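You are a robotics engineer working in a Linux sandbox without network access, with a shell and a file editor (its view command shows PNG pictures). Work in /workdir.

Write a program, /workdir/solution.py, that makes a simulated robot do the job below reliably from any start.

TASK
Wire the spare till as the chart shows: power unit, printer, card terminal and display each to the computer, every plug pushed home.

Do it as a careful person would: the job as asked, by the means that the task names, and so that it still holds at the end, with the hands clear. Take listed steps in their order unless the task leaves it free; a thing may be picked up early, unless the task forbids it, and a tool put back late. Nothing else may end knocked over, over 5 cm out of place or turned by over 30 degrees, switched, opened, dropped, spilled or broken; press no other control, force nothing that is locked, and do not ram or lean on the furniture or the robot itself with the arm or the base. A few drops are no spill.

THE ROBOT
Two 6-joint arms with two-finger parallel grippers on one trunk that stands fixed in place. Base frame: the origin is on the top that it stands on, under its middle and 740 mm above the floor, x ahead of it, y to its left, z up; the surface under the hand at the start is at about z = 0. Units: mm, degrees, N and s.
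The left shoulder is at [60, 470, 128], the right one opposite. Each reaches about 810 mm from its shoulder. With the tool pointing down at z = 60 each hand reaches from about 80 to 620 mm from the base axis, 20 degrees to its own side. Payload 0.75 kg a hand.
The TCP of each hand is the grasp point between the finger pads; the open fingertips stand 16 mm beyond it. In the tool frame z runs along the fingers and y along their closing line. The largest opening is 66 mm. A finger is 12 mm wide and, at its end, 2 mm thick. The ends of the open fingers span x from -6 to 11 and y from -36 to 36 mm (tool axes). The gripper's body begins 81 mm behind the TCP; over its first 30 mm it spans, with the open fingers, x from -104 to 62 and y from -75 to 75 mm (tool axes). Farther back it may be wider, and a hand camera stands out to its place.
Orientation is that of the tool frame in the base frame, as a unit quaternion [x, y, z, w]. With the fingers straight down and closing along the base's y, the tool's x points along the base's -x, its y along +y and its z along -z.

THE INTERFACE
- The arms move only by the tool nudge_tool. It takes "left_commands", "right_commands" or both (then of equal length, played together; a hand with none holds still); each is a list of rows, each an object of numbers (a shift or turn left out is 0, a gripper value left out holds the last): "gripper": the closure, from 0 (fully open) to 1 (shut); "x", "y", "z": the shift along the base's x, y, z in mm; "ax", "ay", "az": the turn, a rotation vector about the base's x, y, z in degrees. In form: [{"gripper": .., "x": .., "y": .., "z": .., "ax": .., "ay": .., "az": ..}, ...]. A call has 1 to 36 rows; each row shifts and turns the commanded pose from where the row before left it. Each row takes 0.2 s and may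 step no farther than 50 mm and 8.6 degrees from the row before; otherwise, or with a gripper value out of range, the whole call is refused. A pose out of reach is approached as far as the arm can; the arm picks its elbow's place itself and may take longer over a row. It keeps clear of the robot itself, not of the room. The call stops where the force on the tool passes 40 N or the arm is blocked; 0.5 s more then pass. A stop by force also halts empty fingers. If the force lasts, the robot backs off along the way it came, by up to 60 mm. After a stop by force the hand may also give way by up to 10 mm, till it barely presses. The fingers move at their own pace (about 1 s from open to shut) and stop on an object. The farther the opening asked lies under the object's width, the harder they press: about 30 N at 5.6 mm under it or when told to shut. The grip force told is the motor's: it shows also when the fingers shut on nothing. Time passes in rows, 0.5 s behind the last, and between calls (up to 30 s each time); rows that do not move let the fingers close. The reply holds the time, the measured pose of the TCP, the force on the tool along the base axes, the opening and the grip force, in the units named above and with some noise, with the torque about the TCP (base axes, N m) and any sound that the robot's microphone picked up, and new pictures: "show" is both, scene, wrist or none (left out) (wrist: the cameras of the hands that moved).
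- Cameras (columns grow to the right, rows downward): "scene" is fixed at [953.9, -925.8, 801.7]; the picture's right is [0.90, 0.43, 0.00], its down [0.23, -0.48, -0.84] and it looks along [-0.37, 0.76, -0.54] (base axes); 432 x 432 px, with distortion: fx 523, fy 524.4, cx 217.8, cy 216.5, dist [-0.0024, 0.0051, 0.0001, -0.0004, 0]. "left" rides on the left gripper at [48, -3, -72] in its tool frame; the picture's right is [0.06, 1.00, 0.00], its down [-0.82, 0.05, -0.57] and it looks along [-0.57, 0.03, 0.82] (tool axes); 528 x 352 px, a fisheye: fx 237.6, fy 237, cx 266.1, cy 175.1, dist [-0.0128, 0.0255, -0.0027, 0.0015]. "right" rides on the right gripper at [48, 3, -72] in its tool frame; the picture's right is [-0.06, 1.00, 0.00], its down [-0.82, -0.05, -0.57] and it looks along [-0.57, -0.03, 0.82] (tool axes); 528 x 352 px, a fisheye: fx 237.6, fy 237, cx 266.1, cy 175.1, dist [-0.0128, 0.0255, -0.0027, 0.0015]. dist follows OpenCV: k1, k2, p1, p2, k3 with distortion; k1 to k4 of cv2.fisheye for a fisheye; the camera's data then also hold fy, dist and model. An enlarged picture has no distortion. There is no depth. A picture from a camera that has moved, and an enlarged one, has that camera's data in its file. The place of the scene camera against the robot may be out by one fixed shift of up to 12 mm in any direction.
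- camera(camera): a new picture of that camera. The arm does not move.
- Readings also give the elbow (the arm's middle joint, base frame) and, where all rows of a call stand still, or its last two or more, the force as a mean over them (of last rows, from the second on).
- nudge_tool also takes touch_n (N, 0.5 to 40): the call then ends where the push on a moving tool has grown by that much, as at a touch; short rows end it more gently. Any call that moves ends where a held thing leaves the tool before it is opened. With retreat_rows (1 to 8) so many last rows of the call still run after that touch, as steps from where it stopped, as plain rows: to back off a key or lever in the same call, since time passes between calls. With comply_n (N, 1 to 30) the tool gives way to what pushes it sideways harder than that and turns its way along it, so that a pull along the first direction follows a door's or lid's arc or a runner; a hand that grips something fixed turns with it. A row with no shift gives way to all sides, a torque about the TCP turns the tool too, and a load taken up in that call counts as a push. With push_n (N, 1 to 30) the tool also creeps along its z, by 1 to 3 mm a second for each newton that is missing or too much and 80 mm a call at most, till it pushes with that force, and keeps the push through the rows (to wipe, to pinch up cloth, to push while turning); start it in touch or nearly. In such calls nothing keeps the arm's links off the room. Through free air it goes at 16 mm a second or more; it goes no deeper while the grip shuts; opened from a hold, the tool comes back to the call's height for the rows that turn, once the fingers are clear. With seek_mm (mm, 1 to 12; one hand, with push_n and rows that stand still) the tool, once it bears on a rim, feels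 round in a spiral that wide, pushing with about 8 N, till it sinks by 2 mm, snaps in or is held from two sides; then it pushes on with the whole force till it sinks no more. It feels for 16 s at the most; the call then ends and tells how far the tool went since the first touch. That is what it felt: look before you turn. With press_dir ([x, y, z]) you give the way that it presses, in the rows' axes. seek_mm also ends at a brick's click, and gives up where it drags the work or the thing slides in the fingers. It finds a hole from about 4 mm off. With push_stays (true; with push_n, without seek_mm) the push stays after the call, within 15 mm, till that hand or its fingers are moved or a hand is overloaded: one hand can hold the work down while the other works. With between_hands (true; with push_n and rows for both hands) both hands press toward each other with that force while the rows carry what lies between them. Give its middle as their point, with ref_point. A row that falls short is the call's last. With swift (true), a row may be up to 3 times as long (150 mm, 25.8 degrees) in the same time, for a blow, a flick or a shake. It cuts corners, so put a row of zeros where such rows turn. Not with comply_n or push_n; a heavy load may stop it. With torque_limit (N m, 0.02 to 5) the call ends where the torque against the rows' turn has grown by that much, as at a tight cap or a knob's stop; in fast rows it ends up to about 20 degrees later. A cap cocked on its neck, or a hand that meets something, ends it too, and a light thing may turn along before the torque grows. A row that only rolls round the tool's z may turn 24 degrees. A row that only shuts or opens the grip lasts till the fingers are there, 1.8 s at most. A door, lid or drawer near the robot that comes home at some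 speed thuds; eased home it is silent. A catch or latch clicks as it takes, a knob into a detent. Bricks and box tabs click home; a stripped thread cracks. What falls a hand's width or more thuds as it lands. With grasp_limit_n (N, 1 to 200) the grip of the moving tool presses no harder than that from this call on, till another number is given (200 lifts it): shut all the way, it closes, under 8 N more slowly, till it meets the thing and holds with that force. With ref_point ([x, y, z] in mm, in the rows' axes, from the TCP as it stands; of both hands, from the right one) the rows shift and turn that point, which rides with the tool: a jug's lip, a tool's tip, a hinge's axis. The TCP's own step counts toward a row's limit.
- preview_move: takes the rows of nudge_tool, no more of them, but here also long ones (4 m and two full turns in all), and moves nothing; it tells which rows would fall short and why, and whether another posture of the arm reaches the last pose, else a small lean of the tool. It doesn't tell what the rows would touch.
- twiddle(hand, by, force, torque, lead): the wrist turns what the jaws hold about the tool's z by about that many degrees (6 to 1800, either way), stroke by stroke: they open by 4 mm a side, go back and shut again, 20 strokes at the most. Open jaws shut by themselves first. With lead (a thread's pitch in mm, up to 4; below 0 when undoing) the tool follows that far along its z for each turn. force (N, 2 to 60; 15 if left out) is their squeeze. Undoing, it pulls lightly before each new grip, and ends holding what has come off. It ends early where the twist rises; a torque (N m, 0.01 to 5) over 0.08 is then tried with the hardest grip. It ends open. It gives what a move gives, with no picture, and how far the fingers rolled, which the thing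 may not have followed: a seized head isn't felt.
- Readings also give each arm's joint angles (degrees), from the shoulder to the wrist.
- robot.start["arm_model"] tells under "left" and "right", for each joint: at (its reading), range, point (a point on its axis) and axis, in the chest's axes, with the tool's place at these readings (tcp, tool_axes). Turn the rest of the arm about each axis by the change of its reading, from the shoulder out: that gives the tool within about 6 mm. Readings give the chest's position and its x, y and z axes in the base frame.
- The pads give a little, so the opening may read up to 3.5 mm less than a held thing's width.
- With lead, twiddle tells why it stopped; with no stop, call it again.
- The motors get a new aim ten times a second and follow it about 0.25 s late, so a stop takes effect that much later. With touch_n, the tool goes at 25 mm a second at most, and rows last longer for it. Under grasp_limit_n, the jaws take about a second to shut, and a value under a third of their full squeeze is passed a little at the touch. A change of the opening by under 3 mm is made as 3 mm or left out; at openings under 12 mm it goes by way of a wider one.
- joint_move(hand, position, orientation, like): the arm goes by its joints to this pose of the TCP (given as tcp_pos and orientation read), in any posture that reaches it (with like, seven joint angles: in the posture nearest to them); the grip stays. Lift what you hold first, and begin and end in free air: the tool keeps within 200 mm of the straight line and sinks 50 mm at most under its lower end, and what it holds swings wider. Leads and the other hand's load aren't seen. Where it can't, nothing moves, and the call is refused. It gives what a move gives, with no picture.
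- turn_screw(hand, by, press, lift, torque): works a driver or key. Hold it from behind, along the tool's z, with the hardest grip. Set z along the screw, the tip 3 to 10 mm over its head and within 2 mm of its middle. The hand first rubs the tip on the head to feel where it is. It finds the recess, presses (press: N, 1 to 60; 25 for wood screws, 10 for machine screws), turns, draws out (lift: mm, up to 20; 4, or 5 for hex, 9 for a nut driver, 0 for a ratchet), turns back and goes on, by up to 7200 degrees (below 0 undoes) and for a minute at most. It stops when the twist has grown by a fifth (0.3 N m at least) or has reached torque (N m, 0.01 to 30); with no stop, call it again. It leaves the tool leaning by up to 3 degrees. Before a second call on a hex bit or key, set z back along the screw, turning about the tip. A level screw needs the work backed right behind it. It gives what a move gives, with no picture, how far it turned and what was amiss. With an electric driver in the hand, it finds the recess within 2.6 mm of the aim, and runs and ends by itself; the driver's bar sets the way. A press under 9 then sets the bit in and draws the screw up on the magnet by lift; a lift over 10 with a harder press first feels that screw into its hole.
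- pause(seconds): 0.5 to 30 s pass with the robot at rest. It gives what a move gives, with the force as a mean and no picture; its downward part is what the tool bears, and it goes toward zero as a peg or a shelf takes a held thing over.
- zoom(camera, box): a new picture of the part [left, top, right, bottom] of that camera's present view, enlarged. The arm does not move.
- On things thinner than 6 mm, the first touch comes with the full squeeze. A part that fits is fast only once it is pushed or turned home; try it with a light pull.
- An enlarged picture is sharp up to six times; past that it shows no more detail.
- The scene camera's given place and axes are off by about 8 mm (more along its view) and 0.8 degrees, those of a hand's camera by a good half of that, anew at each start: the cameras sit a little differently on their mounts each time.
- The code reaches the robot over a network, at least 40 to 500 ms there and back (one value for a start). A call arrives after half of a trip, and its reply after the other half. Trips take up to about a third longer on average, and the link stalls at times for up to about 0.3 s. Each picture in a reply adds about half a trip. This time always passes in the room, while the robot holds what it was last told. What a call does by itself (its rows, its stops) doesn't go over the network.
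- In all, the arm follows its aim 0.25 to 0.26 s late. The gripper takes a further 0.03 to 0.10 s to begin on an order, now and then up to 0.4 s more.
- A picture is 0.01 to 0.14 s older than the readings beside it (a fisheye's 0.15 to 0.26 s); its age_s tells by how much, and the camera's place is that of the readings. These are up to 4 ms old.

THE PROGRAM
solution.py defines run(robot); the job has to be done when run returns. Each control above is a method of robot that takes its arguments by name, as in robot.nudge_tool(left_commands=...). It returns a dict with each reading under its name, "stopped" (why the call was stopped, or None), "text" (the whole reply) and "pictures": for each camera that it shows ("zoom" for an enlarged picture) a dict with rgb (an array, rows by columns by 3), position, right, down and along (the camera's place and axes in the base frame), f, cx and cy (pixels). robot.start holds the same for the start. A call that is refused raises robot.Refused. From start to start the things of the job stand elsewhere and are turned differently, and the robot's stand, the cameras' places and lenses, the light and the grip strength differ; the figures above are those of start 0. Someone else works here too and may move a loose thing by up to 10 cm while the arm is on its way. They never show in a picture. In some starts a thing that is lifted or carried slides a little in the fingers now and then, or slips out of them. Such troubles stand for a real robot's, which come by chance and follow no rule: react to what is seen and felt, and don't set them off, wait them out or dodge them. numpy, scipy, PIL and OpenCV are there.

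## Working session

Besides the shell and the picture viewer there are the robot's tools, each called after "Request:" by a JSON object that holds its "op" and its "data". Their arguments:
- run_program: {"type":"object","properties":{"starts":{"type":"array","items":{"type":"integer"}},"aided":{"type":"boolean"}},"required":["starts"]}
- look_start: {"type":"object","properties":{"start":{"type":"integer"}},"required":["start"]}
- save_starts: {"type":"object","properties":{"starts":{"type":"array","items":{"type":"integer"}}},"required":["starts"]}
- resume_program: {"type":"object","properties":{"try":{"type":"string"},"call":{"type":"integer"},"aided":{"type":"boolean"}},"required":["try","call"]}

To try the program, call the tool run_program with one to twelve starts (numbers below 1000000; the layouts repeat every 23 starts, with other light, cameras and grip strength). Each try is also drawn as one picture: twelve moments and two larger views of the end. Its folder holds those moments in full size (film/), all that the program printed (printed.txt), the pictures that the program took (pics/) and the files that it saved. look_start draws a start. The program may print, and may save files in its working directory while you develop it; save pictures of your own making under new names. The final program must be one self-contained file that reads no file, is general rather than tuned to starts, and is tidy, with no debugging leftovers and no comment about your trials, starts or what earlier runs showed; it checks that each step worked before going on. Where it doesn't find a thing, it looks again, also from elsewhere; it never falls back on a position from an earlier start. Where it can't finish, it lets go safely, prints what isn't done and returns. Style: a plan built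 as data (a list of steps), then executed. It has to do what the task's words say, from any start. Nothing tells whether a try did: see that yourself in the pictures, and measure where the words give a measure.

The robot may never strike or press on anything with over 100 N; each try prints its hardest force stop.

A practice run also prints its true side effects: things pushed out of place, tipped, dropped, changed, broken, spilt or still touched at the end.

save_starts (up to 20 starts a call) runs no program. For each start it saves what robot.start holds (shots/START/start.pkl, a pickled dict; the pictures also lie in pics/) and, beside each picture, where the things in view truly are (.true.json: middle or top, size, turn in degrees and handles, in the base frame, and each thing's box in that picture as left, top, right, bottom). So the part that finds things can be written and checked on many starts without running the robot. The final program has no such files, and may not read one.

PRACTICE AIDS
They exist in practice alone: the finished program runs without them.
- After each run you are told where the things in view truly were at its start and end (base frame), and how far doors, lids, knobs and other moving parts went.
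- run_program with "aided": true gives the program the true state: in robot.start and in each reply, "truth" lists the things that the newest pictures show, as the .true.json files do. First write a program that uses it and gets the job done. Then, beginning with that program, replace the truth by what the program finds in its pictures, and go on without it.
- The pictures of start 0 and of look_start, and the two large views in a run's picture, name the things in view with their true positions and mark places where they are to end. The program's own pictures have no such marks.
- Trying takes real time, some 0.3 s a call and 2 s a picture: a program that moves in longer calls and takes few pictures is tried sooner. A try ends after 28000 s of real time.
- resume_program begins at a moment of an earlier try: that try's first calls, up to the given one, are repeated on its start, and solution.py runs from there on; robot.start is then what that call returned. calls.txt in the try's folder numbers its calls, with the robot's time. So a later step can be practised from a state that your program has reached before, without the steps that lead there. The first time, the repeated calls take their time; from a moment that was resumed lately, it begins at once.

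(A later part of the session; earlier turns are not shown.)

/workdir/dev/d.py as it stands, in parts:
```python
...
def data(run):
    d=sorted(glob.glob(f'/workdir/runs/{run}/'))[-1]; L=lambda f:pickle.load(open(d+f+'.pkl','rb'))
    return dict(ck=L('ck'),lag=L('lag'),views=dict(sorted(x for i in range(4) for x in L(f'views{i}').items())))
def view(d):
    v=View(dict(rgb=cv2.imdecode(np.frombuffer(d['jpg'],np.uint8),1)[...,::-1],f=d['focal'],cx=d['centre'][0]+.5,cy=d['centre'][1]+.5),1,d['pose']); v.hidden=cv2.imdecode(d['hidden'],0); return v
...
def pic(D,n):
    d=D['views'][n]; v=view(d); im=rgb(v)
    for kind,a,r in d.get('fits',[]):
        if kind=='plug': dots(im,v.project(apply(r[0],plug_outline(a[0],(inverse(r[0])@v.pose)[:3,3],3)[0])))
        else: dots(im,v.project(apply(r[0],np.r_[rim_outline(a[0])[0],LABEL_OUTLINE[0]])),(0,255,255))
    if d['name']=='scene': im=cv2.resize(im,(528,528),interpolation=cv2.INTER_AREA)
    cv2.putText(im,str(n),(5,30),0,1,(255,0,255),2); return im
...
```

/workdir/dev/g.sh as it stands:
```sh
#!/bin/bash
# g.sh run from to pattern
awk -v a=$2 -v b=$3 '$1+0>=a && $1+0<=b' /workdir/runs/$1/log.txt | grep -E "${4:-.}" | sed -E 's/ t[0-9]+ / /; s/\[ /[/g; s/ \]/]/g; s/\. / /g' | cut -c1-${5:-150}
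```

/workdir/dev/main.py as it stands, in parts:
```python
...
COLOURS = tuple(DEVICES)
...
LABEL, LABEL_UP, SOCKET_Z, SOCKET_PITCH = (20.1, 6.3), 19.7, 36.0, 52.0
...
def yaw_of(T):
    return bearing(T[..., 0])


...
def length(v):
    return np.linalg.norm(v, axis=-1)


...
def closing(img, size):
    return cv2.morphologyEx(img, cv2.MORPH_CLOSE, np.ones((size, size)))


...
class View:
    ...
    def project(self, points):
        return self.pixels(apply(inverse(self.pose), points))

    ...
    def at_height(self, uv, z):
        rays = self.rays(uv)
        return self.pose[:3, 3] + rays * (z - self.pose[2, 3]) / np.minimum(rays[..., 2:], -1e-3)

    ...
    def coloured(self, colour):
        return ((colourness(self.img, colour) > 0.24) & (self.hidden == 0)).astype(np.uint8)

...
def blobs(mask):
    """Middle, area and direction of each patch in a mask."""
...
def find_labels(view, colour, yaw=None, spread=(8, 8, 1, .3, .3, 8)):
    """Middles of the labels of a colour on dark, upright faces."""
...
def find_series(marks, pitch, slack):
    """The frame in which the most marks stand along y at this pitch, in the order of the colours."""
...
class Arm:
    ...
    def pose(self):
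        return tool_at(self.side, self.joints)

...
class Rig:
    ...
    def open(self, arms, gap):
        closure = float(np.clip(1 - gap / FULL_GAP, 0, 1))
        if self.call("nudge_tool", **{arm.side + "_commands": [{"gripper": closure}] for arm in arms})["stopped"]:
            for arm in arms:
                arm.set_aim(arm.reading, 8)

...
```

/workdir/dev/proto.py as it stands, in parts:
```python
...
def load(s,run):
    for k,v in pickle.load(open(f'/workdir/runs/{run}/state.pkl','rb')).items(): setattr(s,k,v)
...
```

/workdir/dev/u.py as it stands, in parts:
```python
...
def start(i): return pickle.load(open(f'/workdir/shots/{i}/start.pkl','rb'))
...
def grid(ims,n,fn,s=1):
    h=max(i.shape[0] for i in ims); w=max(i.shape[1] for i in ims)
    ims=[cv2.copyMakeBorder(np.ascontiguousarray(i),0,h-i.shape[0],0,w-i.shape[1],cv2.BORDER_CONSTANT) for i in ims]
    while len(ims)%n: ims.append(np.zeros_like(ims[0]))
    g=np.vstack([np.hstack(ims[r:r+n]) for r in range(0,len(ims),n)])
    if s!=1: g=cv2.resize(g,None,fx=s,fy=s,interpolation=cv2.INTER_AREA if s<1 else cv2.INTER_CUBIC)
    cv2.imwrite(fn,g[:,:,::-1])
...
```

```bash
cd /workdir/dev; cat d.py; python - <<'E'
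from d import *
D=data('046_start205')
grid([pic(D,n) for n in (18,20,22,25,27,29)],3,'../v/a.png',.8)
import cv2
im=pic(D,16); cv2.imwrite('../v/b.png',cv2.resize(im,None,fx=.6,fy=.6,interpolation=cv2.INTER_AREA)[...,::-1])
E
sed -n 200,399p src/b_vision.py
```

```text
import sys,glob,pickle,zlib,cv2,numpy as np
import main as M
from main import *
from u import grid
np.set_printoptions(precision=2,suppress=True,linewidth=200)
M.DBG=print
def data(run):
    d=sorted(glob.glob(f'/workdir/runs/{run}/'))[-1]; L=lambda f:pickle.load(open(d+f+'.pkl','rb'))
    return dict(ck=L('ck'),lag=L('lag'),views=dict(sorted(x for i in range(4) for x in L(f'views{i}').items())))
def view(d):
    v=View(dict(rgb=cv2.imdecode(np.frombuffer(d['jpg'],np.uint8),1)[...,::-1],f=d['focal'],cx=d['centre'][0]+.5,cy=d['centre'][1]+.5),1,d['pose']); v.hidden=cv2.imdecode(d['hidden'],0); return v
def state(D,n): return pickle.loads(zlib.decompress(D['ck'][max(k for k in D['ck'] if k<=n)]))[0]
def rgb(v,g=.8): return np.ascontiguousarray((255*(np.clip(v.img,0,255)/255)**g).astype(np.uint8))
def dots(im,uv,col=(255,0,255)):
    for p in uv: cv2.circle(im,tuple(np.clip(p,-1e4,1e4).round().astype(int)),1,col,-1)
def top(v,row,y=560,k=1.6):
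    yy,xx=np.meshgrid(np.arange(-y,y,k),np.arange(-90,290,k))
    return np.ascontiguousarray(sample(v.img,v.project(apply(row,np.stack([xx,yy,0*xx+3],-1))),0).clip(0,255).astype(np.uint8))
def pic(D,n):
    d=D['views'][n]; v=view(d); im=rgb(v)
    for kind,a,r in d.get('fits',[]):
        if kind=='plug': dots(im,v.project(apply(r[0],plug_outline(a[0],(inverse(r[0])@v.pose)[:3,3],3)[0])))
        else: dots(im,v.project(apply(r[0],np.r_[rim_outline(a[0])[0],LABEL_OUTLINE[0]])),(0,255,255))
    if d['name']=='scene': im=cv2.resize(im,(528,528),interpolation=cv2.INTER_AREA)
    cv2.putText(im,str(n),(5,30),0,1,(255,0,255),2); return im
if __name__=='__main__':
    # d.py RUN cols scale calls... | d.py RUN cols scale scene [from to]
    ims=[]
    for run in sorted(glob.glob('/workdir/runs/'+sys.argv[1])):
      D=data(run.split('/')[-1]); a=sys.argv[4:]
      if a[0] in ('scene','last'):
        row=state(D,1e9).bench.row; lo,hi=map(int,a[1:]) if a[1:] else (0,1e9)
        N=[n for n,d in D['views'].items() if d['name']=='scene' and lo<=n<=hi]
        for n in N[-1:] if a[0]=='last' else N:
                im=top(view(D['views'][n]),row); cv2.putText(im,run.split('start')[1]+':'+str(n),(5,30),0,1,(255,0,255),2)
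                if (im.max(2)>0).mean()>.5: ims.append(im)
      else:
        for x in a:
            lo,hi=map(int,(x.split('-')*2)[:2]); ims+=[pic(D,n) for n in D['views'] if lo<=n<=hi and (lo==hi or D['views'][n]['name']!='scene')]
    grid(ims,int(sys.argv[2]),'/workdir/v/a.png',float(sys.argv[3]))
                polygon = seen(other)
                free &= [cv2.pointPolygonTest(polygon, p, True) < -0.7 - grown for p in seen(points).tolist()]
        pieces.append(np.stack([points, unit(b - a), outward])[:, free])
    return np.concatenate(pieces, 1)


def fit_label(view, colour, pose, spread):
    part = view.around(apply(pose, [0, 0, LABEL_UP]), 26)
    scale = view.scale_at(pose[:3, 3])
    signal = closing(colourness(part.img, colour, False), int(np.clip(2.5 * scale, 2, 15)) | 1)
    reaches = np.maximum(1.5, scale * np.array([4, 2, 1]))
    return fit_outline(part, pose, lambda eye: LABEL_OUTLINE, edges_of(signal), reaches, spread)


def fit_plug(view, colour, pose, spread):
    """Fits a plug's coloured parts, from some millimetres off."""
    part = view.around(pose[:3, 3], 24)
    reaches = np.maximum(1.5, view.scale_at(pose[:3, 3]) * np.array([5, 3, 1.5, 0.8]))
    return fit_outline(part, pose, lambda eye: plug_outline(colour, eye, 2),
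                       edges_of(colourness(part.img, colour, False)), reaches, spread)


def refine_plug(view, colour, pose, spread):
    """Fits a plug with its metal tip, in a picture from close by."""
    scale = max(3.0, view.scale_at(pose[:3, 3]))

    def find(uv, normal, reach):
        found, strength = snap(view.img, uv, normal, reach, 0.2 * scale)
        return found, strength > 18

    fits = [fit_outline(view, pose, lambda eye: plug_outline(colour, eye, 3), find, scale * np.array([1, 0.6, 0.5]),
                        spread, start) for start in (pose, fit_plug(view, colour, pose, spread)[0])]
    return max(fits, key=lambda fit: fit[1])


def blobs(mask):
    """Middle, area and direction of each patch in a mask."""
    for contour in cv2.findContours(mask, cv2.RETR_LIST, cv2.CHAIN_APPROX_SIMPLE)[0]:
        m = cv2.moments(cv2.convexHull(contour))
        if m["m00"] >= 40:
            a = 0.5 * np.arctan2(2 * m["mu11"], m["mu20"] - m["mu02"])
            yield np.array([m["m10"], m["m01"]]) / m["m00"], m["m00"], np.array([np.cos(a), np.sin(a)])


def find_labels(view, colour, yaw=None, spread=(8, 8, 1, .3, .3, 8)):
    """Middles of the labels of a colour on dark, upright faces."""
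    labels = []
    for uv, area, direction in blobs(closing(view.coloured(colour), 5)):
        p, q = view.at_height([uv, uv + direction], SOCKET_Z + LABEL_UP)
        if not on_bench(p):
            continue
        inward = np.cross(q - p, [0, 0, 1])
        inward *= np.sign(inward @ (p - view.pose[:3, 3]))
        pose = flat(p[0], p[1], SOCKET_Z, bearing(inward) if yaw is None else yaw)
        expected = cv2.contourArea(cv2.convexHull(view.project(apply(pose, LABEL_OUTLINE[0])).astype(np.float32)))
        if not 0.4 * expected < area < 2 * expected:
            continue
        pose, _, share = fit_label(view, colour, pose, spread)
        surround = sample(view.img, view.project(apply(pose, LABEL_OUTLINE[0] + 3.5 * LABEL_OUTLINE[2])), 0)
        if share > 0.5 and np.median(surround.max(1)) < 150:
            labels.append(apply(pose, [0, 0, LABEL_UP]))
    return labels


def find_tags(view, colour):
    """Middles of the patches of a colour that are as large as the tags on the chart, without their lines."""
    size = int(8 * view.scale_at([200, 0, TAG_Z])) | 1
    mask = cv2.morphologyEx(closing(view.coloured(colour), size), cv2.MORPH_OPEN, np.ones((size + 2, size + 2)))
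    spots = [(view.at_height(uv, TAG_Z), area) for uv, area, _ in blobs(mask)]
    return [p for p, area in spots if on_bench(p) and 300 < area / view.scale_at(p) ** 2 < 2600]


def on_bench(points):
    return (np.abs(points[..., 0] - 320) < 450) & (np.abs(points[..., 1]) < 700)


def find_series(marks, pitch, slack):
    """The frame in which the most marks stand along y at this pitch, in the order of the colours."""
    places = {colour: (i - 1.5) * pitch for i, colour in enumerate(COLOURS)}
    best, best_score = (None, {}), 0
    for first, last in combinations(COLOURS, 2):
        for p, q in product(marks[first], marks[last]):
            along = unit(q - p)
            middle = (p + q - along * (places[first] + places[last])) / 2
            members, score = {}, 0
            for colour in COLOURS:
                misses = [length((m - middle - along * places[colour])[:2]) / slack for m in marks[colour]]
                if misses and min(misses) < 1:
                    members[colour] = marks[colour][np.argmin(misses)]
                    score += 1 - 0.3 * min(misses)
            if len(members) > 1 and score > best_score:
                best, best_score = (flat(*middle[:2], 0, bearing(along) - 90), members), score
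    return best


def find_plugs(view, colour, within):
    """Poses of the plugs of a colour that lie on the table, the clearest first."""
    half = BODY[colour]
    probes = np.array([(x, y, 0, 1.0) for x in (-11, -5.5, 0, 5.5, 10) for y in (2 - half[1], 0, half[1] - 2)]
                      + [(-x, 0, 0, 1.5) for x in (17, 21, 25, 29)] + [(20, 0, 0, -2), (25, 0, 0, -1)]
                      + [(x, s * y, 0, -0.6) for s in (-1, 1)
                         for x, y in ((-24, 8), (-30, 8), (-7, half[1] + 7), (7, half[1] + 7), (22, 6))])
    probes, weights = probes[:, :3], probes[:, 3] / probes[:, 3].clip(0).sum()
    offsets, yaws = lattice(range(-12, 13, 2), range(-12, 13, 2), [0]), np.arange(0, 360, 10)
    mask = closing(view.coloured(colour), 3)
    soft = cv2.GaussianBlur(np.where(view.hidden, np.float32(0.4), mask), (0, 0), 1.2)
    plugs = []
    for _ in range(5):
        v, u = np.nonzero(mask)
        places = view.at_height(np.stack([u, v], 1), half[2])
        thickness = cv2.distanceTransform(mask, cv2.DIST_L2, 5)[v, u] / view.scale_at(places) * within(places)
        if thickness.max(initial=0) < 4.4:
            break
        middle = places[thickness.argmax()]
        scores = sample(soft, view.project(middle + offsets[:, None, None] + apply(turn(Z, yaws), probes)), 0.4) @ weights
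        i, j = np.unravel_index(scores.argmax(), scores.shape)
        doubt = 500 / length(middle - view.pose[:3, 3])
        pose, _, share = fit_plug(view, colour, flat(*middle + offsets[i], yaws[j]), (8, 8, doubt, doubt, doubt, 15))
        score = sample(soft, view.project(apply(pose, probes)), 0.4) @ weights
        if share > 0.3 and score > 0.5:
            plugs.append((share + score, flat(*view.at_height(view.project(pose[:3, 3]), LYING_Z), yaw_of(pose))))
        mask &= 1 - view.cover([apply(pose, CORNERS * half), middle + 4 * CORNERS])
    return [pose for _, pose in sorted(plugs, key=lambda plug: -plug[0])]


def find_crossings(view, lower, upper):
    """Where a cord of one colour runs over one of another, which shows as a gap in the lower."""
    contours = cv2.findContours(view.coloured(lower), cv2.RETR_EXTERNAL, cv2.CHAIN_APPROX_NONE)[0]
    pieces = [contour[:, 0] for contour in contours if cv2.contourArea(contour) > 60]
    cover, places = cv2.dilate(view.coloured(upper), np.ones((5, 5))), []
    for a, b in combinations([piece for piece in pieces if on_bench(view.at_height(piece[0], CORD_Z))], 2):
        distances, nearest = cKDTree(a).query(b)
        gap = np.linspace(a[nearest[distances.argmin()]], b[distances.argmin()], 12)
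        ends = view.at_height(gap[[0, -1]], CORD_Z)
        if length(ends[1] - ends[0]) < 75 and sample(cover, gap[3:-3], 0).mean() > 0.4:
            places.append(ends.mean(0))
    return np.reshape(places, (-1, 3))


def fit_socket(view, colour, pose, search, spread):
    """Fits a socket's bright rim and its label. Gives the pose and the share of them that was found."""
    scale = view.scale_at(pose[:3, 3])
    light = np.log(view.img.min(2) + 25)
    tint = closing(colourness(view.img, colour), int(3.4 * scale) | 1)
    ground = cv2.morphologyEx(cv2.blur(light, (3, 3)), cv2.MORPH_OPEN, np.ones((int(2.2 * scale) | 1,) * 2))
    ridges = np.clip(cv2.GaussianBlur(light - ground, (0, 0), 0.45 * scale) / 0.3, 0, 1) * (tint < 0.2)
    ridges = np.where(view.hidden, 0.3, ridges).astype(np.float32)
    marked = np.where(view.hidden, 0.5, tint > 0.2).astype(np.float32)
    rim, (label, _, outward) = rim_outline(colour), LABEL_OUTLINE
    steps = np.arange(-search, search + 0.1, 0.6) * scale
    moves = np.stack(np.meshgrid(steps, steps), -1).reshape(-1, 1, 2)
    eye, guesses = view.pose[:3, 3], []
    for nearer in (-search / 2, 0, search / 2):
        T = shift(*nearer * unit(eye - pose[:3, 3])) @ pose
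        score = sum(weight * sample(image, view.project(apply(T, points)) + moves, 0.3).mean(1)
                    for weight, image, points in ((1, ridges, rim[0]), (1, marked, label - 1.5 * outward),
                                                  (-1, marked, label + 1.5 * outward)))
        place = eye + view.rays(view.project(T[:3, 3]) + moves[score.argmax(), 0]) * length(T[:3, 3] - eye)
        guesses.append((score.max(), shift(*place - pose[:3, 3]) @ pose))
    count = rim.shape[1]

    def find(uv, normal, reach):
        found, strength = map(np.concatenate, zip(snap(light, uv[:count], normal[:count], reach, 0.45 * scale, True),
                                                  snap(tint, uv[count:], normal[count:], 1.5 * reach, 0.3 * scale)))
        return found, strength > 0.08

    return fit_outline(view, pose, lambda eye: np.concatenate([rim, LABEL_OUTLINE], 1), find,
                       scale * np.array([1.6, 1, 0.5]), spread, max(guesses, key=lambda guess: guess[0])[1])[:2]


def finger_outline(gap):
    y = gap / 2
    return np.concatenate([piece for s in (-1, 1) for piece in (
        edge([8.81, s * (y + 2.59), 14], [13.52, s * (y + 13.32), -10], [1, 0, 0.5], 12),
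        edge([7.42, s * y, 16], [-0.48, s * y, 16], [0, -s, 0], 8),
        edge([-2.21, s * (y + 0.2), 14], [-12.4, s * (y + 3), -14], [0, -s, 0], 10))], 1)


def fit_mount(mount, shots):
    """Where a hand's camera sits, from the fingers' edges in views at several openings."""
    x = np.zeros(6)
    for reach in (40, 25, 12, 6, 3):
        edges = []
        for view, gap in shots:
            points, along, outward = finger_outline(gap)
            uv, ahead, outside = (view.pixels(apply(inverse(mount @ twist(x)), points + d))
                                  for d in (0, 0.1 * along, 0.1 * outward))
            normal = unit(ahead - uv)[:, ::-1] * [1, -1]
            normal *= np.sign(np.sum(normal * (outside - uv), 1))[:, None]
            found, strength = snap(-np.log(view.img.max(2) + 25), uv, normal, reach, max(1, reach / 10))
            edges.append((view, points, found, normal * (strength > 0.3)[:, None]))

        def misses(x):
            T = inverse(mount @ twist(x))
            return np.concatenate([np.sum((v.pixels(apply(T, p)) - f) * n, 1) for v, p, f, n in edges])

        x = solve(misses, x, (2.2, 2.2, 5.5, .35, .35, .35), max(0.5, reach / 8))
    return mount @ twist(x)
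```

View /workdir/v/a.png

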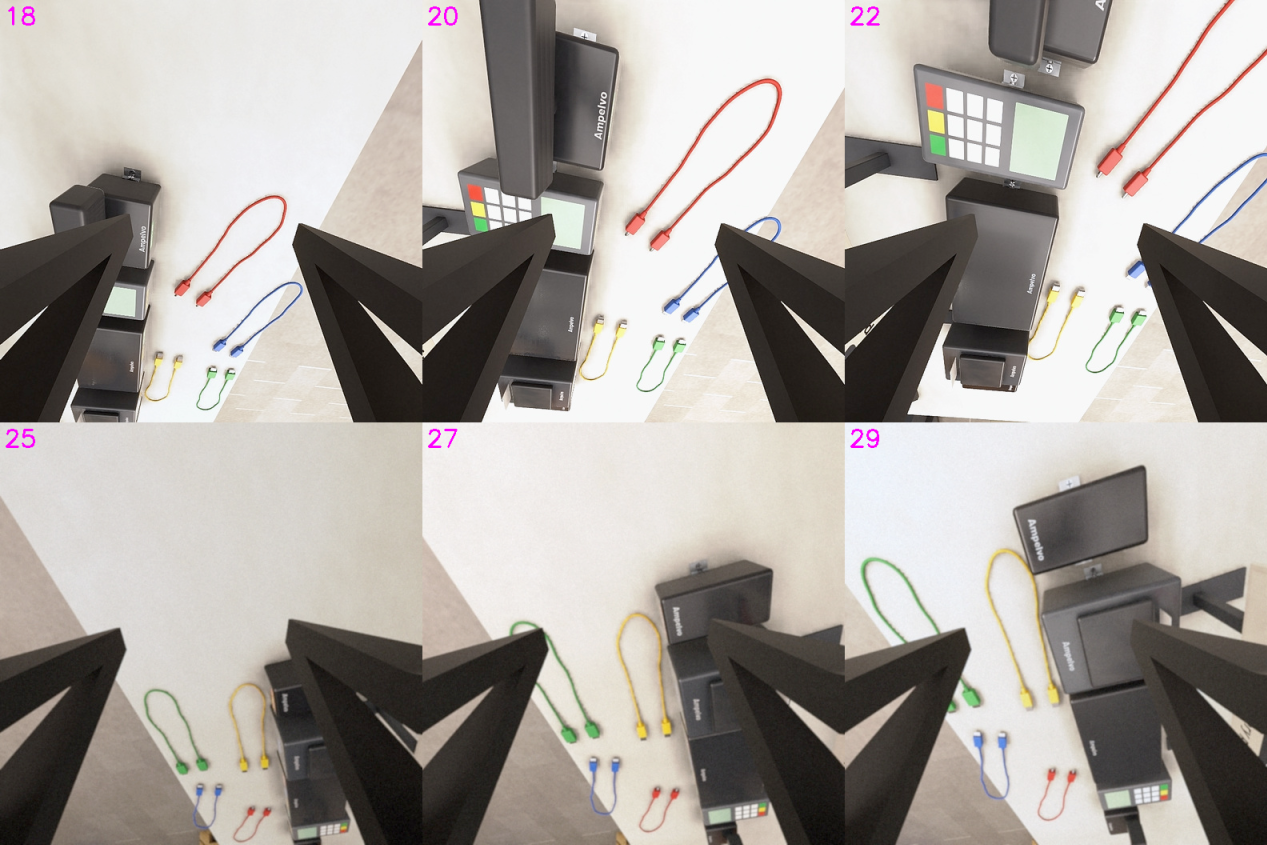

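View /workdir/v/b.png

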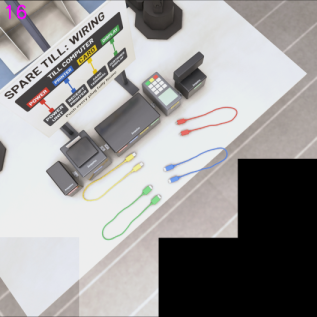

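```bash
cd /workdir/dev; python - <<'E'
from d import *
D=data('046_start205'); v=view(D['views'][16])
uv=v.project(np.array([425,0,40.])); print(uv, v.pose[:3,3])
u0,v0=(uv-[330,280]).astype(int)
cv2.imwrite('../v/a.png',cv2.resize(v.img[v0:v0+560,u0:u0+660].astype(np.uint8),None,fx=1.8,fy=1.8)[...,::-1])
for c in COLOURS:
    print(c,find_labels(v,c))
    for uv,area,direction in blobs(closing(v.coloured(c),5)):
        p=v.at_height(uv,SOCKET_Z+LABEL_UP)
        if abs(p[0]-425)<40: print('  ',uv,area,p)
E
sed -n 1,214p src/d_bench.py
```

```text
[671.44 814.04] [710.8 -73.4 976.4]
red []
   [ 401.63 1035.55] 40.5 [ 426.63 -228.05   55.7 ]
   [ 415.53 1024.2 ] 138.5 [ 426.82 -216.79   55.7 ]
   [670.08 810.57] 464.0 [427.32  -0.35  55.7 ]
blue []
   [553.79 909.36] 51.0 [ 427.71 -101.67   55.7 ]
   [729.39 761.15] 96.0 [427.63  52.21  55.7 ]
yellow [array([427.92, 259.62,  55.84])]
   [ 428.18 1016.36] 47.0 [ 428.28 -207.51   55.7 ]
   [497.77 965.05] 251.0 [ 432.13 -152.66   55.7 ]
   [568.23 887.04] 387.0 [422.34 -84.94  55.7 ]
   [786.67 712.86] 476.5 [427.64 104.11  55.7 ]
   [952.81 573.09] 378.0 [427.81 259.54  55.7 ]
green []
# -------------------------------------------------------------------------------------------- bench

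HAND_SIGHT = 340.0  # how far off a hand's camera still places things well

Socket = namedtuple("Socket", "colour device")
Sighting = namedtuple("Sighting", "arm reading local mark")  # a mark is a socket, or a ray of the scene camera


class Bench:
    """Where things are. The row's x points out of the devices' faces and its y runs along them."""

    def __init__(self, rig):
        self.rig = rig
        self.row = self.first_row = self.chart = None
        self.along = {Socket(colour, "computer"): (i - 1.5) * SOCKET_PITCH for i, colour in enumerate(COLOURS)}
        self.sightings, self.errors = [], np.zeros(21)
        self.filled = set()
        self.plugs, self.cords, self.laid = [], {}, {}

    def local(self, points):
        return apply(inverse(self.row), points)

    def sockets(self, colour):
        """A lead's sockets, first that of the plug which lies on the left when both point at the row."""
        sockets = [Socket(colour, "computer"), Socket(colour, DEVICES[colour])]
        if sockets[1] not in self.along:
            raise Trouble(f"the {DEVICES[colour]} has not been found")
        return sorted(sockets, key=self.along.get)

    def loose(self, colour):
        return 2 - sum(socket.colour == colour for socket in self.filled)

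    def socket_pose(self, socket):
        return self.row @ flat(0, self.along[socket], SOCKET_Z, 180)

    def seated_pose(self, socket):
        return self.socket_pose(socket) @ shift(-BODY[socket.colour][0])

    @property
    def cramped(self):
        """Whether the printer's lead, once plugged in, crosses the strip of table that both arms reach."""
        return self.local([0, 0, 0])[1] - self.along[Socket("blue", "computer")] < 45

    def on_table(self, points):
        x, y, _ = np.moveaxis(self.local(points), -1, 0)
        return (x > np.where(np.abs(y) > ROW_HALF, -320, -12)) & (x < TABLE_FRONT + 30) & (np.abs(y) < TABLE_HALF - 15)

    def in_sight(self, points):
        """Whether the scene camera sees these points."""
        lines = points[..., None, :] + np.arange(1, 8)[:, None] / 40 * (self.rig.scene_pose[:3, 3] - points[..., None, :])
        return self.rig.in_scene(points) & (clearance(self.housings(), lines) > 12)

    def housings(self):
        places = {"computer": 0.0, **{s.device: y for s, y in self.along.items() if s.device != "computer"}}
        boxes = [(y, box) for device, y in places.items() for box in HOUSINGS[device]]
        if len(places) < len(HOUSINGS):
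            boxes.append((0.0, (0, 150, 420, 138)))
        return [(self.row @ shift(-(near + far) / 2, y), np.array([(far - near) / 2, half, top]))
                for y, (near, far, half, top) in boxes]

    def obstacles(self):
        boxes = self.housings() + [(shift(), np.array([42, 42, 170])), (shift(), np.array([25, 25, 900]))]
        boxes += [(self.seated_pose(s) @ shift(-5), BODY[s.colour] + [5, 0, 0]) for s in self.filled]
        if self.chart is not None:
            boxes.append((self.chart, np.array([8, CHART_HALF, CHART_TOP])))
        return boxes

    def note(self, arm, view, point, mark):
        reading = None if arm is None else arm.reading
        self.sightings.append(Sighting(arm, reading, apply(inverse(view.pose), point), mark))
        if isinstance(mark, Socket):
            self.along.setdefault(mark, self.local(point)[1])

    def note_labels(self, arm, view):
        """Takes the labels on the row's line for those of the computer or of their colour's device."""
        for colour in COLOURS:
            if arm is None:
                points, slack = find_labels(view, colour, yaw_of(self.row) + 180, (8, 8, 1, .3, .3, 2)), 20
            else:
                points, slack = find_labels(view, colour, yaw_of(self.row) + 180, (8, 8, 8, 3, 3, 3)), 60
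                points = [point for point in points if length(point - view.pose[:3, 3]) < HAND_SIGHT]
            x, y, _ = self.local(np.reshape(points, (-1, 3))).T
            for socket in (Socket(colour, "computer"), Socket(colour, DEVICES[colour])):
                if socket in self.along:
                    misses = np.hypot(x, y - self.along[socket])
                else:
                    misses = np.where((np.abs(y) > 145) & (np.abs(y) < ROW_HALF), np.abs(x), np.inf)
                if misses.min(initial=np.inf) < slack:
                    self.note(arm, view, points[misses.argmin()], socket)
        self.calibrate()
        view.pose = self.rig.scene_pose if arm is None else arm.pose @ arm.mount

    def scene_ray(self, point):
        return unit(apply(inverse(self.rig.scene_pose), point))

    def calibrate(self):
        """Fits the scene camera's error, both arms' joint offsets and the row to all sightings."""
        if not self.sightings:
            return
        told, arms = camera_pose(self.rig.scene), self.rig.arms
        loose = [socket for socket in self.along if socket.device != "computer"]
        local = np.array([s.local for s in self.sightings])
        sight, distance = unit(local), length(local)

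        def unpack(x):
            return (told @ twist(x[:6]), x[6:18].reshape(2, 6), self.first_row @ flat(x[18], x[19], 0, x[20]),
                    {**self.along, **dict(zip(loose, x[21:]))})

        def misses(x):
            scene, offsets, row, along = unpack(x)
            cameras, marks = np.tile(scene, (len(local), 1, 1)), []
            for arm, its in zip(arms, offsets):
                own = [i for i, s in enumerate(self.sightings) if s.arm is arm]
                readings = np.reshape([self.sightings[i].reading for i in own], (-1, 6))
                cameras[own] = tool_at(arm.side, readings + its) @ arm.mount
            for s in self.sightings:
                if isinstance(s.mark, Socket):
                    marks.append(apply(row, [0, along[s.mark], SOCKET_Z + LABEL_UP]))
                else:
                    ray = scene[:3, :3] @ s.mark
                    marks.append(scene[:3, 3] + ray * (LYING_Z - scene[2, 3]) / ray[2])
            miss = apply(inverse(cameras), np.array(marks)[:, None])[:, 0] - local
            farther = np.sum(miss * sight, 1)
            return np.r_[(miss - farther[:, None] * sight).ravel(), farther / (1.2 + (distance / 110) ** 2)]

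        x = np.r_[self.errors, [self.along[socket] for socket in loose]]
        spread = [12, 12, 18, .6, .6, .6] + 2 * [.85, .45, .55, 2.3, 1.1, 2.5] + [40, 40, 5] + len(loose) * [1e4]
        for scale in (8, 3, 1.2):
            x = solve(misses, x, spread, scale, 1)
        self.errors = x[:21]
        self.rig.scene_pose, (arms[0].offsets, arms[1].offsets), self.row, self.along = unpack(x)

    def hide_devices(self, view, grow):
        solids = [apply(T, np.maximum(CORNERS * half, [-1e3, -1e3, 0])) for T, half in self.housings()]
        view.hidden |= view.cover([corners - 8 * self.row[:3, 0] for corners in solids])
        solids = [apply(self.socket_pose(socket), LABEL_OUTLINE[0]) for socket in self.along]
        solids += [apply(self.seated_pose(s) @ shift(-5), CORNERS * (BODY[s.colour] + [5, 0, 0])) for s in self.filled]
        view.hidden |= view.cover(solids, grow)

    def table_view(self):
        return self.rig.scene_view(apply(self.row, lattice((-20, TABLE_FRONT + 25), (-560, 560), (0, 40))))

    def forget_leads(self):
        self.plugs, self.cords = [], {colour: np.zeros((0, 3)) for colour in COLOURS}

    def cord_points(self, view, colour, within):
        """What a view shows of a lead. One that is plugged in sags from its sockets to the table."""
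        uv = np.argwhere(view.coloured(colour))[:, ::-1]
        points = view.at_height(uv, CORD_Z)
        for _ in range(0 if self.loose(colour) else 4):
            points = view.at_height(uv, np.interp(self.local(points)[:, :1], (45, 170), (SOCKET_Z, CORD_Z)))
        return 2 * np.unique((points[within(points)] / 2).round(), axis=0)

    def note_leads(self, view, colour, sight):
        """Adds the cords that a view shows, and the loose plugs of one colour."""
        def within(points):
            return self.on_table(points) & (length(points - view.pose[:3, 3]) < sight)

        self.hide_devices(view, 5)
        for each in COLOURS:
            self.cords[each] = np.r_[self.cords[each], self.cord_points(view, each, within)]
        self.plugs += [plug for plug in find_plugs(view, colour, within)
                       if all(length(plug[:3, 3] - known[:3, 3]) > 22 for known in self.plugs)]
        del self.plugs[self.loose(colour):]

    def clutter(self, colour):
        """A tree of the points where other leads lie, and of where cords come out of sockets."""
        points = [self.laid.get(each, cord) if len(cord) < 200 else cord for each, cord in self.cords.items() if each != colour]
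        points += [apply(self.socket_pose(socket), lattice(range(-90, 0, 5), [0], [0])) for socket in self.filled]
        return cKDTree(np.concatenate(points)[:, :2])

    def trace(self, colour):
        """A tree of a loose lead's points, the run of cord from each to the nearer plug, and which that is."""
        cord = self.cords[colour]
        if len(cord) < 50:
            return None
        thickest = cord[cKDTree(cord).query_ball_point(cord, 9, return_length=True).argmax()]
        ends = [plug[:3, 3] for plug in self.plugs] or [thickest]
        tree = cKDTree(np.r_[ends, 4 * np.unique((cord / 4).round(), axis=0)] * [1, 1, 0])
        run, _, end = dijkstra(tree.sparse_distance_matrix(tree, 26).tocsr(), indices=range(len(ends)),
                               min_only=True, return_predecessors=True)
        return tree, run, end

    def bend(self, colour, slack=0):
        """The frame at a loose lead's middle, with its x towards the plugs. With slack, one side may be unseen."""
        cord, trace = self.cords[colour], self.trace(colour)
        if trace is None:
            return None
        off = np.abs(trace[1] - HALF_LEAD)
        middle = trace[0].data[off.argmin()]
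        distances = length(cord - middle)
        ways = unit(cord - middle)[(distances > 14) & (distances < 28)]
        cut_off = off.min() >= slack and length(ways.sum(0)) >= 0.9 * len(ways)
        return None if off.min() > 70 or cut_off else flat(*middle, bearing(cord[distances < 90].mean(0) - middle))

    def overhangs(self, colour):
        trace = self.trace(colour)
        return trace is not None and self.local(trace[0].data[trace[1] < HALF_LEAD])[:, 0].max() > TABLE_FRONT + 20

    def snag(self, view, colour):
        """How badly a lead would catch on others if lifted: a little under them, a lot if wound round them."""
        trace, snag = self.trace(colour), 0
        for other in set(COLOURS) - {colour} if trace else ():
            tree, run, end = trace
            under, over = (tree.query(find_crossings(view, *pair))[1] for pair in ((colour, other), (other, colour)))
            wound = any(run[o] < run[u] - 8 and (end[o] == end[u] or run[u] > HALF_LEAD - 25) for u in under for o in over)
            snag += np.sum(run[under] > 35) + 10 * wound
        return snag

    def shows_plug(self, view, socket):
        top = apply(self.seated_pose(socket), lattice(range(-10, 11, 5), (-4, 0, 4), [LYING_Z]))
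        return sample(view.coloured(socket.colour), view.project(top), 0).mean() > 0.3
```

View /workdir/v/a.png

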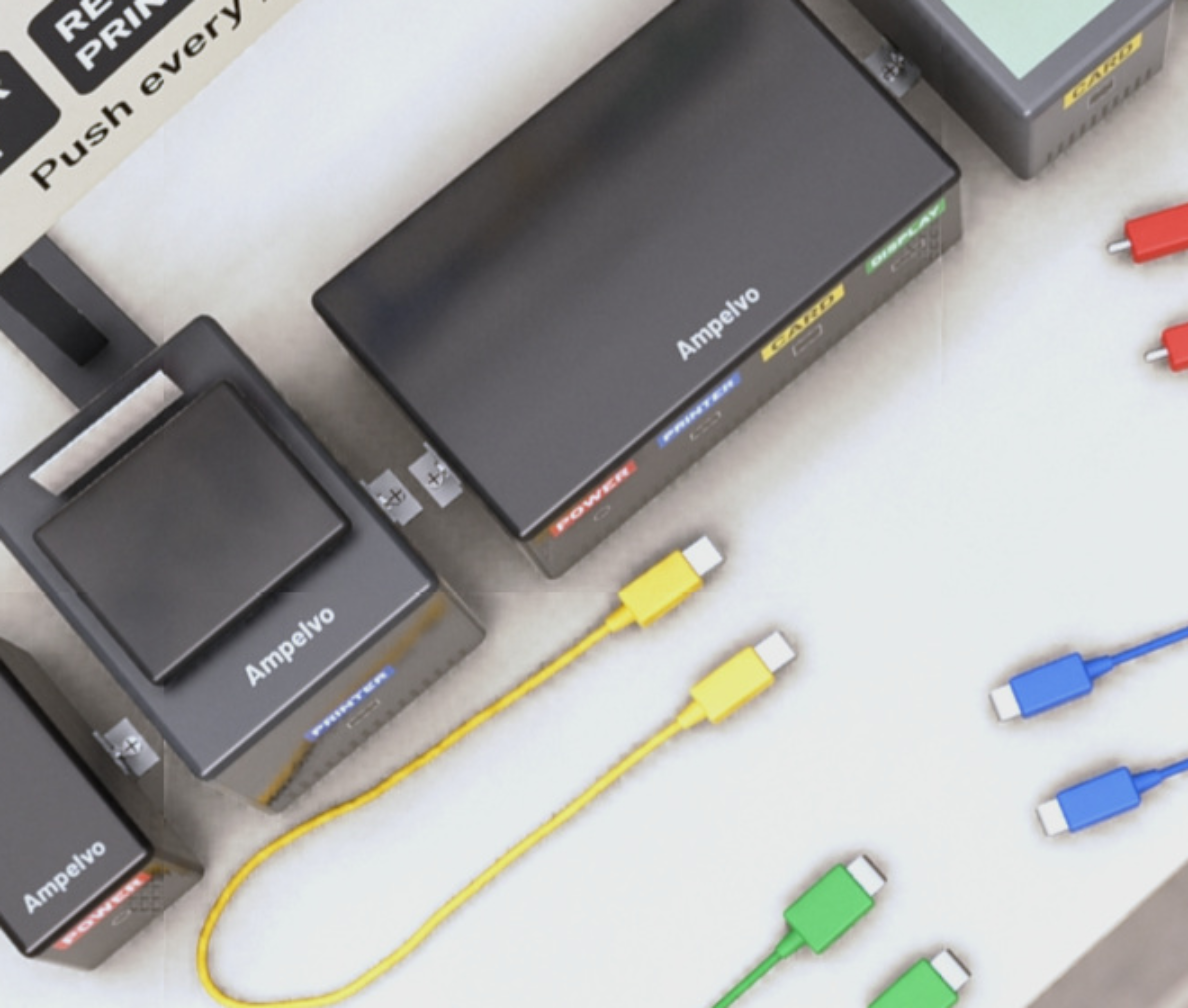

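```bash
cd /workdir/dev; cat > sc0.py <<'E'
from d import *
import os
S={}
for d in sorted(glob.glob('/workdir/runs/*/')):
    st=int(d.split('start')[1].strip('/'))
    if st in S or not os.path.exists(d+'views0.pkl'): continue
    try:
        V=dict(x for i in range(4) for x in pickle.load(open(d+f'views{i}.pkl','rb')).items())
    except Exception as e: continue
    if V and min(V)<20 and V[min(V)]['name']=='scene': S[st]=V[min(V)]
pickle.dump(S,open('sc0.pkl','wb')); print(sorted(S))
E
python sc0.py; cat > sc1.py <<'E'
from d import *
S=pickle.load(open('sc0.pkl','rb'))
for st in sorted(S):
    v=view(S[st]); L={c:find_labels(v,c) for c in COLOURS}; row,mem=find_series(L,SOCKET_PITCH,9)
    p=v.pose[:3,3]
    print(st,p.round(),'%.2f'%((p[0]-425)/length(p-[425,0,55])),[len(L[c]) for c in COLOURS],len(mem),None if row is None else np.r_[row[:2,3],yaw_of(row)].round(1))
E
python sc1.py
```

```text
[24, 25, 28, 29, 34, 35, 36, 37, 38, 39, 42, 43, 44, 45, 200, 202, 203, 204, 205, 206, 207, 208, 209, 210, 211, 212, 213]
24 [1109.  766. 1014.] 0.49 [2, 2, 2, 2] 4 [416.1 -59.8   0.2]
25 [ 966.  600. 1112.] 0.41 [2, 2, 2, 2] 4 [403.7 -54.4   0.1]
28 [819. 342. 845.] 0.42 [2, 2, 2, 2] 4 [439.3 -50.9   0.1]
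29 [725. 406. 834.] 0.32 [2, 2, 2, 2] 4 [380.2 -41.8   0.3]
34 [1031. -848.  865.] 0.46 [2, 2, 2, 2] 4 [434.7 -78.8  -0.3]
35 [ 824. -619.  732.] 0.40 [2, 2, 2, 0] 3 [405.8 -41.1  -0.7]
36 [ 829. -734.  604.] 0.40 [2, 2, 2, 1] 4 [429.9 -40.9  -1.1]
37 [ 1416. -1086.   983.] 0.57 [1, 2, 1, 2] 3 [378.1  34.9  -0.9]
38 [1006. -689. 1124.] 0.42 [2, 2, 2, 1] 4 [410.4 -81.5   0.4]
39 [ 970. -532.  579.] 0.59 [2, 2, 2, 2] 4 [377.5  -6.1   0.3]
42 [876. 455. 712.] 0.49 [2, 2, 2, 2] 4 [ 411.8 -154.1    0.3]
43 [1782. -110. 1152.] 0.78 [2, 1, 1, 2] 2 [403.1 -88.9   0.4]
44 [1042. -448.  606.] 0.66 [1, 2, 2, 2] 4 [419.3  56.7  -0.5]
45 [1242. -662.  920.] 0.60 [2, 2, 2, 2] 4 [419.9 -38.9  -0.2]
200 [ 909. -625. 1080.] 0.37 [2, 2, 2, 1] 4 [383.6  26.5  -0. ]
202 [962. 539. 600.] 0.57 [2, 2, 2, 2] 4 [427.1 -46.   -0.1]
203 [ 985. -508.  838.] 0.51 [2, 2, 2, 2] 4 [ 433.8 -159.1   -0.2]
204 [1170. -149.  719.] 0.74 [2, 1, 2, 2] 3 [ 416.9 -113.1    1.1]
205 [711. -73. 976.] 0.30 [0, 0, 1, 0] 0 None
206 [ 999. -426.  776.] 0.57 [2, 2, 2, 2] 4 [417.6 -50.8  -0.1]
207 [ 822. -616.  678.] 0.41 [2, 2, 2, 2] 4 [440.   -1.2  -0.4]
208 [ 933. -574.  783.] 0.48 [2, 2, 2, 2] 4 [419.  -52.   -0.1]
209 [1169.  680.  909.] 0.56 [2, 2, 1, 2] 3 [415.5 -59.9  -0.8]
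210 [1099.  520. 1054.] 0.51 [2, 2, 2, 2] 4 [406.6 -99.3  -0.2]
211 [ 1136. -1049.  1043.] 0.44 [2, 2, 2, 0] 3 [430.6 -49.9   0.7]
212 [ 952. -588.  739.] 0.50 [2, 2, 2, 2] 4 [419.5 -47.6  -0.3]
213 [ 705.  751. 1018.] 0.22 [0, 1, 0, 0] 0 None
```

```bash
cd /workdir/dev; python - <<'E'
import glob,pickle,numpy as np
R=[]
for f in glob.glob('../shots/*/start.pkl'):
    s=pickle.load(open(f,'rb')); p=s['pictures']['scene']; st=int(f.split('/')[2]); P=np.array(p['position'])
    R.append((round((P[0]-425)/np.linalg.norm(P-[425,0,55]),2),st,st%23,P.round().tolist(),round(p['f']),np.round(p['along'],2).tolist()))
for r in sorted(R)[:25]: print(r)
print(len(R))
E
./g.sh 046_start213 0 80 '' 200 | head -40
```

```text
(np.float64(-0.66), 55, 9, [-372.0, -604.0, 743.0], 440, [0.46, 0.65, -0.6])
(np.float64(-0.6), 9, 9, [-283.0, -532.0, 844.0], 398, [0.39, 0.56, -0.73])
(np.float64(0.24), 17, 17, [677.0, -461.0, 951.0], 421, [-0.14, 0.46, -0.88])
(np.float64(0.28), 62, 16, [698.0, -170.0, 959.0], 356, [-0.22, 0.23, -0.95])
(np.float64(0.29), 113, 21, [804.0, -95.0, 1315.0], 541, [-0.2, 0.14, -0.97])
(np.float64(0.31), 90, 21, [960.0, 915.0, 1422.0], 577, [-0.26, -0.56, -0.79])
(np.float64(0.33), 67, 21, [747.0, 83.0, 977.0], 376, [-0.24, -0.05, -0.97])
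(np.float64(0.35), 7, 7, [880.0, 532.0, 1160.0], 558, [-0.28, -0.5, -0.82])
(np.float64(0.35), 21, 21, [1195.0, 1528.0, 1470.0], 577, [-0.31, -0.72, -0.63])
(np.float64(0.35), 108, 16, [760.0, 394.0, 847.0], 359, [-0.32, -0.47, -0.83])
(np.float64(0.36), 10, 10, [739.0, 608.0, 587.0], 394, [-0.24, -0.79, -0.57])
(np.float64(0.37), 65, 19, [876.0, 773.0, 907.0], 520, [-0.31, -0.73, -0.61])
(np.float64(0.4), 36, 13, [829.0, -734.0, 604.0], 340, [-0.38, 0.73, -0.57])
(np.float64(0.41), 0, 0, [954.0, -926.0, 802.0], 523, [-0.37, 0.76, -0.54])
(np.float64(0.41), 111, 19, [1170.0, -922.0, 1453.0], 577, [-0.37, 0.52, -0.77])
(np.float64(0.42), 4, 4, [843.0, -642.0, 684.0], 357, [-0.38, 0.68, -0.63])
(np.float64(0.42), 18, 18, [1025.0, -903.0, 961.0], 519, [-0.4, 0.66, -0.63])
(np.float64(0.42), 19, 19, [886.0, -705.0, 765.0], 421, [-0.36, 0.64, -0.68])
(np.float64(0.42), 22, 22, [1020.0, -646.0, 1173.0], 507, [-0.4, 0.48, -0.78])
(np.float64(0.44), 1, 1, [893.0, -633.0, 754.0], 445, [-0.34, 0.67, -0.66])
(np.float64(0.44), 15, 15, [888.0, -549.0, 821.0], 344, [-0.41, 0.49, -0.76])
(np.float64(0.45), 11, 11, [897.0, 559.0, 813.0], 362, [-0.42, -0.59, -0.69])
(np.float64(0.45), 13, 13, [868.0, 334.0, 863.0], 379, [-0.35, -0.48, -0.81])
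(np.float64(0.45), 16, 16, [1009.0, -503.0, 1104.0], 549, [-0.43, 0.46, -0.78])
(np.float64(0.45), 50, 4, [874.0, -599.0, 712.0], 354, [-0.4, 0.64, -0.66])
43
0 == STEP 0 find the computer
0 CK step
17 cal 2 [0 0.1 0.4 -0 0 -0 0 0 0 0 0 0 0 0 0 0 0 0.] [366.2 -53.3 -0.4] []
17 chart [139.8 -141.3 0 0 0 5.9]
17 LOOK [367.7 196.7 50.]
20 cal 4 [-2.2 1 0.9 -0 -0.1 0.1 0 -0 0 1.4 0.4 -0.7 0 0 0 0 0 0.] [371 -52.3 -1.1] [196.9 312.1]
20 cal 4 [-2.2 1 0.9 -0 -0.1 0.1 0 -0 0 1.4 0.4 -0.7 0 0 0 0 0 0.] [371 -52.3 -1.1] [196.9 312.1]
20 LOOK [372.1 7.7 50.]
23 cal 8 [-2.1 3.2 0 -0.2 -0.1 0.1 -0 0.2 0.1 0.7 -0 -1.8 0 0 0 0 0 0.] [372.6 -45.9 -1.2] [184.2 299.7]
23 cal 14 [0.7 5.5 -1.4 -0 -0.2 0.3 -0.1 -0.2 -0.1 1.4 0.8 -2 0 0 0 0 0 0.] [371.7 -45.4 -0.5] [184.8 301.7]
23 LOOK [502 -16.6 0.]
32 mount [4.3 0 -4.5 0.2 0.4 -0.3]
33 cal 15 [0.1 4 -2.9 0 -0.2 0.1 -0.3 0.1 0.2 0.7 1 -1.9 0 0 0 0 0 0.] [371.8 -49.7 -0.3] [180.3 298.9]
33 cal 22 [1.6 3.4 -6.4 0 -0.2 0.2 -0.4 -0 0.1 0.8 1.3 -1.9 0 0 0 0 0 0.] [370.1 -49.6 -0.2] [180.1 299.3]
33 chart [142.2 -137.8 0 0 0 5.8]
33 LOOK [369.3 -299.6 50.]
38 cal 24 [3 5.7 -10 -0.1 -0.5 -0.2 0.2 -0 0 1 1.3 -1.8 0.7 -0.2 0.2 1 1.7 -4.4] [376.3 -46.1 0.4] [180.4 299.4 -318.4 -215.3]
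38 cal 24 [3 5.7 -10 -0.1 -0.5 -0.2 0.2 -0 0 1 1.3 -1.8 0.7 -0.2 0.2 1 1.7 -4.4] [376.3 -46.1 0.4] [180.4 299.4 -318.3 -215.3]
38 LOOK [376.7 -106.1 50.]
41 cal 27 [3.3 4.6 -9.5 -0 -0.5 -0.2 -0 -0.1 0 1 1.3 -2 0.4 -0 0.2 2.4 1.4 -3.9] [374.6 -48 0.3] [180.3 299.6 -305.3 -194.]
41 cal 35 [0.6 6.2 -4.8 0.1 -0.1 0.2 -0.2 -0.1 0.1 0.8 1.6 -1.7 0 -0.4 -0.1 1.7 2.2 -4.] [370.1 -47.1 0.4] [179.2 298.8 -310.1 -196.7]
41 LOOK [500.3 -76.2 0.]
50 mount [-0.3 6.5 -4.4 0.1 -0.3 -0.3]
51 cal 35 [0.1 5.4 -3.8 0 -0.1 0.2 -0.2 -0.1 0.1 0.9 1.6 -1.6 0.3 0.1 0.3 1.6 1.7 -4.2] [370.5 -46.9 0.2] [179.4 298.7 -309.2 -195.9]
51 cal 41 [0.6 6 -3.2 0.1 -0.1 0.2 -0.3 -0.1 0.1 0.8 1.5 -1.8 0 0 0.3 1.4 2 -4.4] [369.8 -48.1 0.1] [179.5 298.9 -309.8 -196.]
51 chart [143.3 -134.6 0 0 0 5.8]
51 == STEP 1 stand the chart clear of the arms
51 CK step
58 chart [143.3 -134.6 0 0 0 5.8]
76 chart [131 0.9 0 0 0 1.1]
76 == STEP 2 find the other devices
76 CK step
76 == STEP 3 see how the leads lie
76 CK step
```

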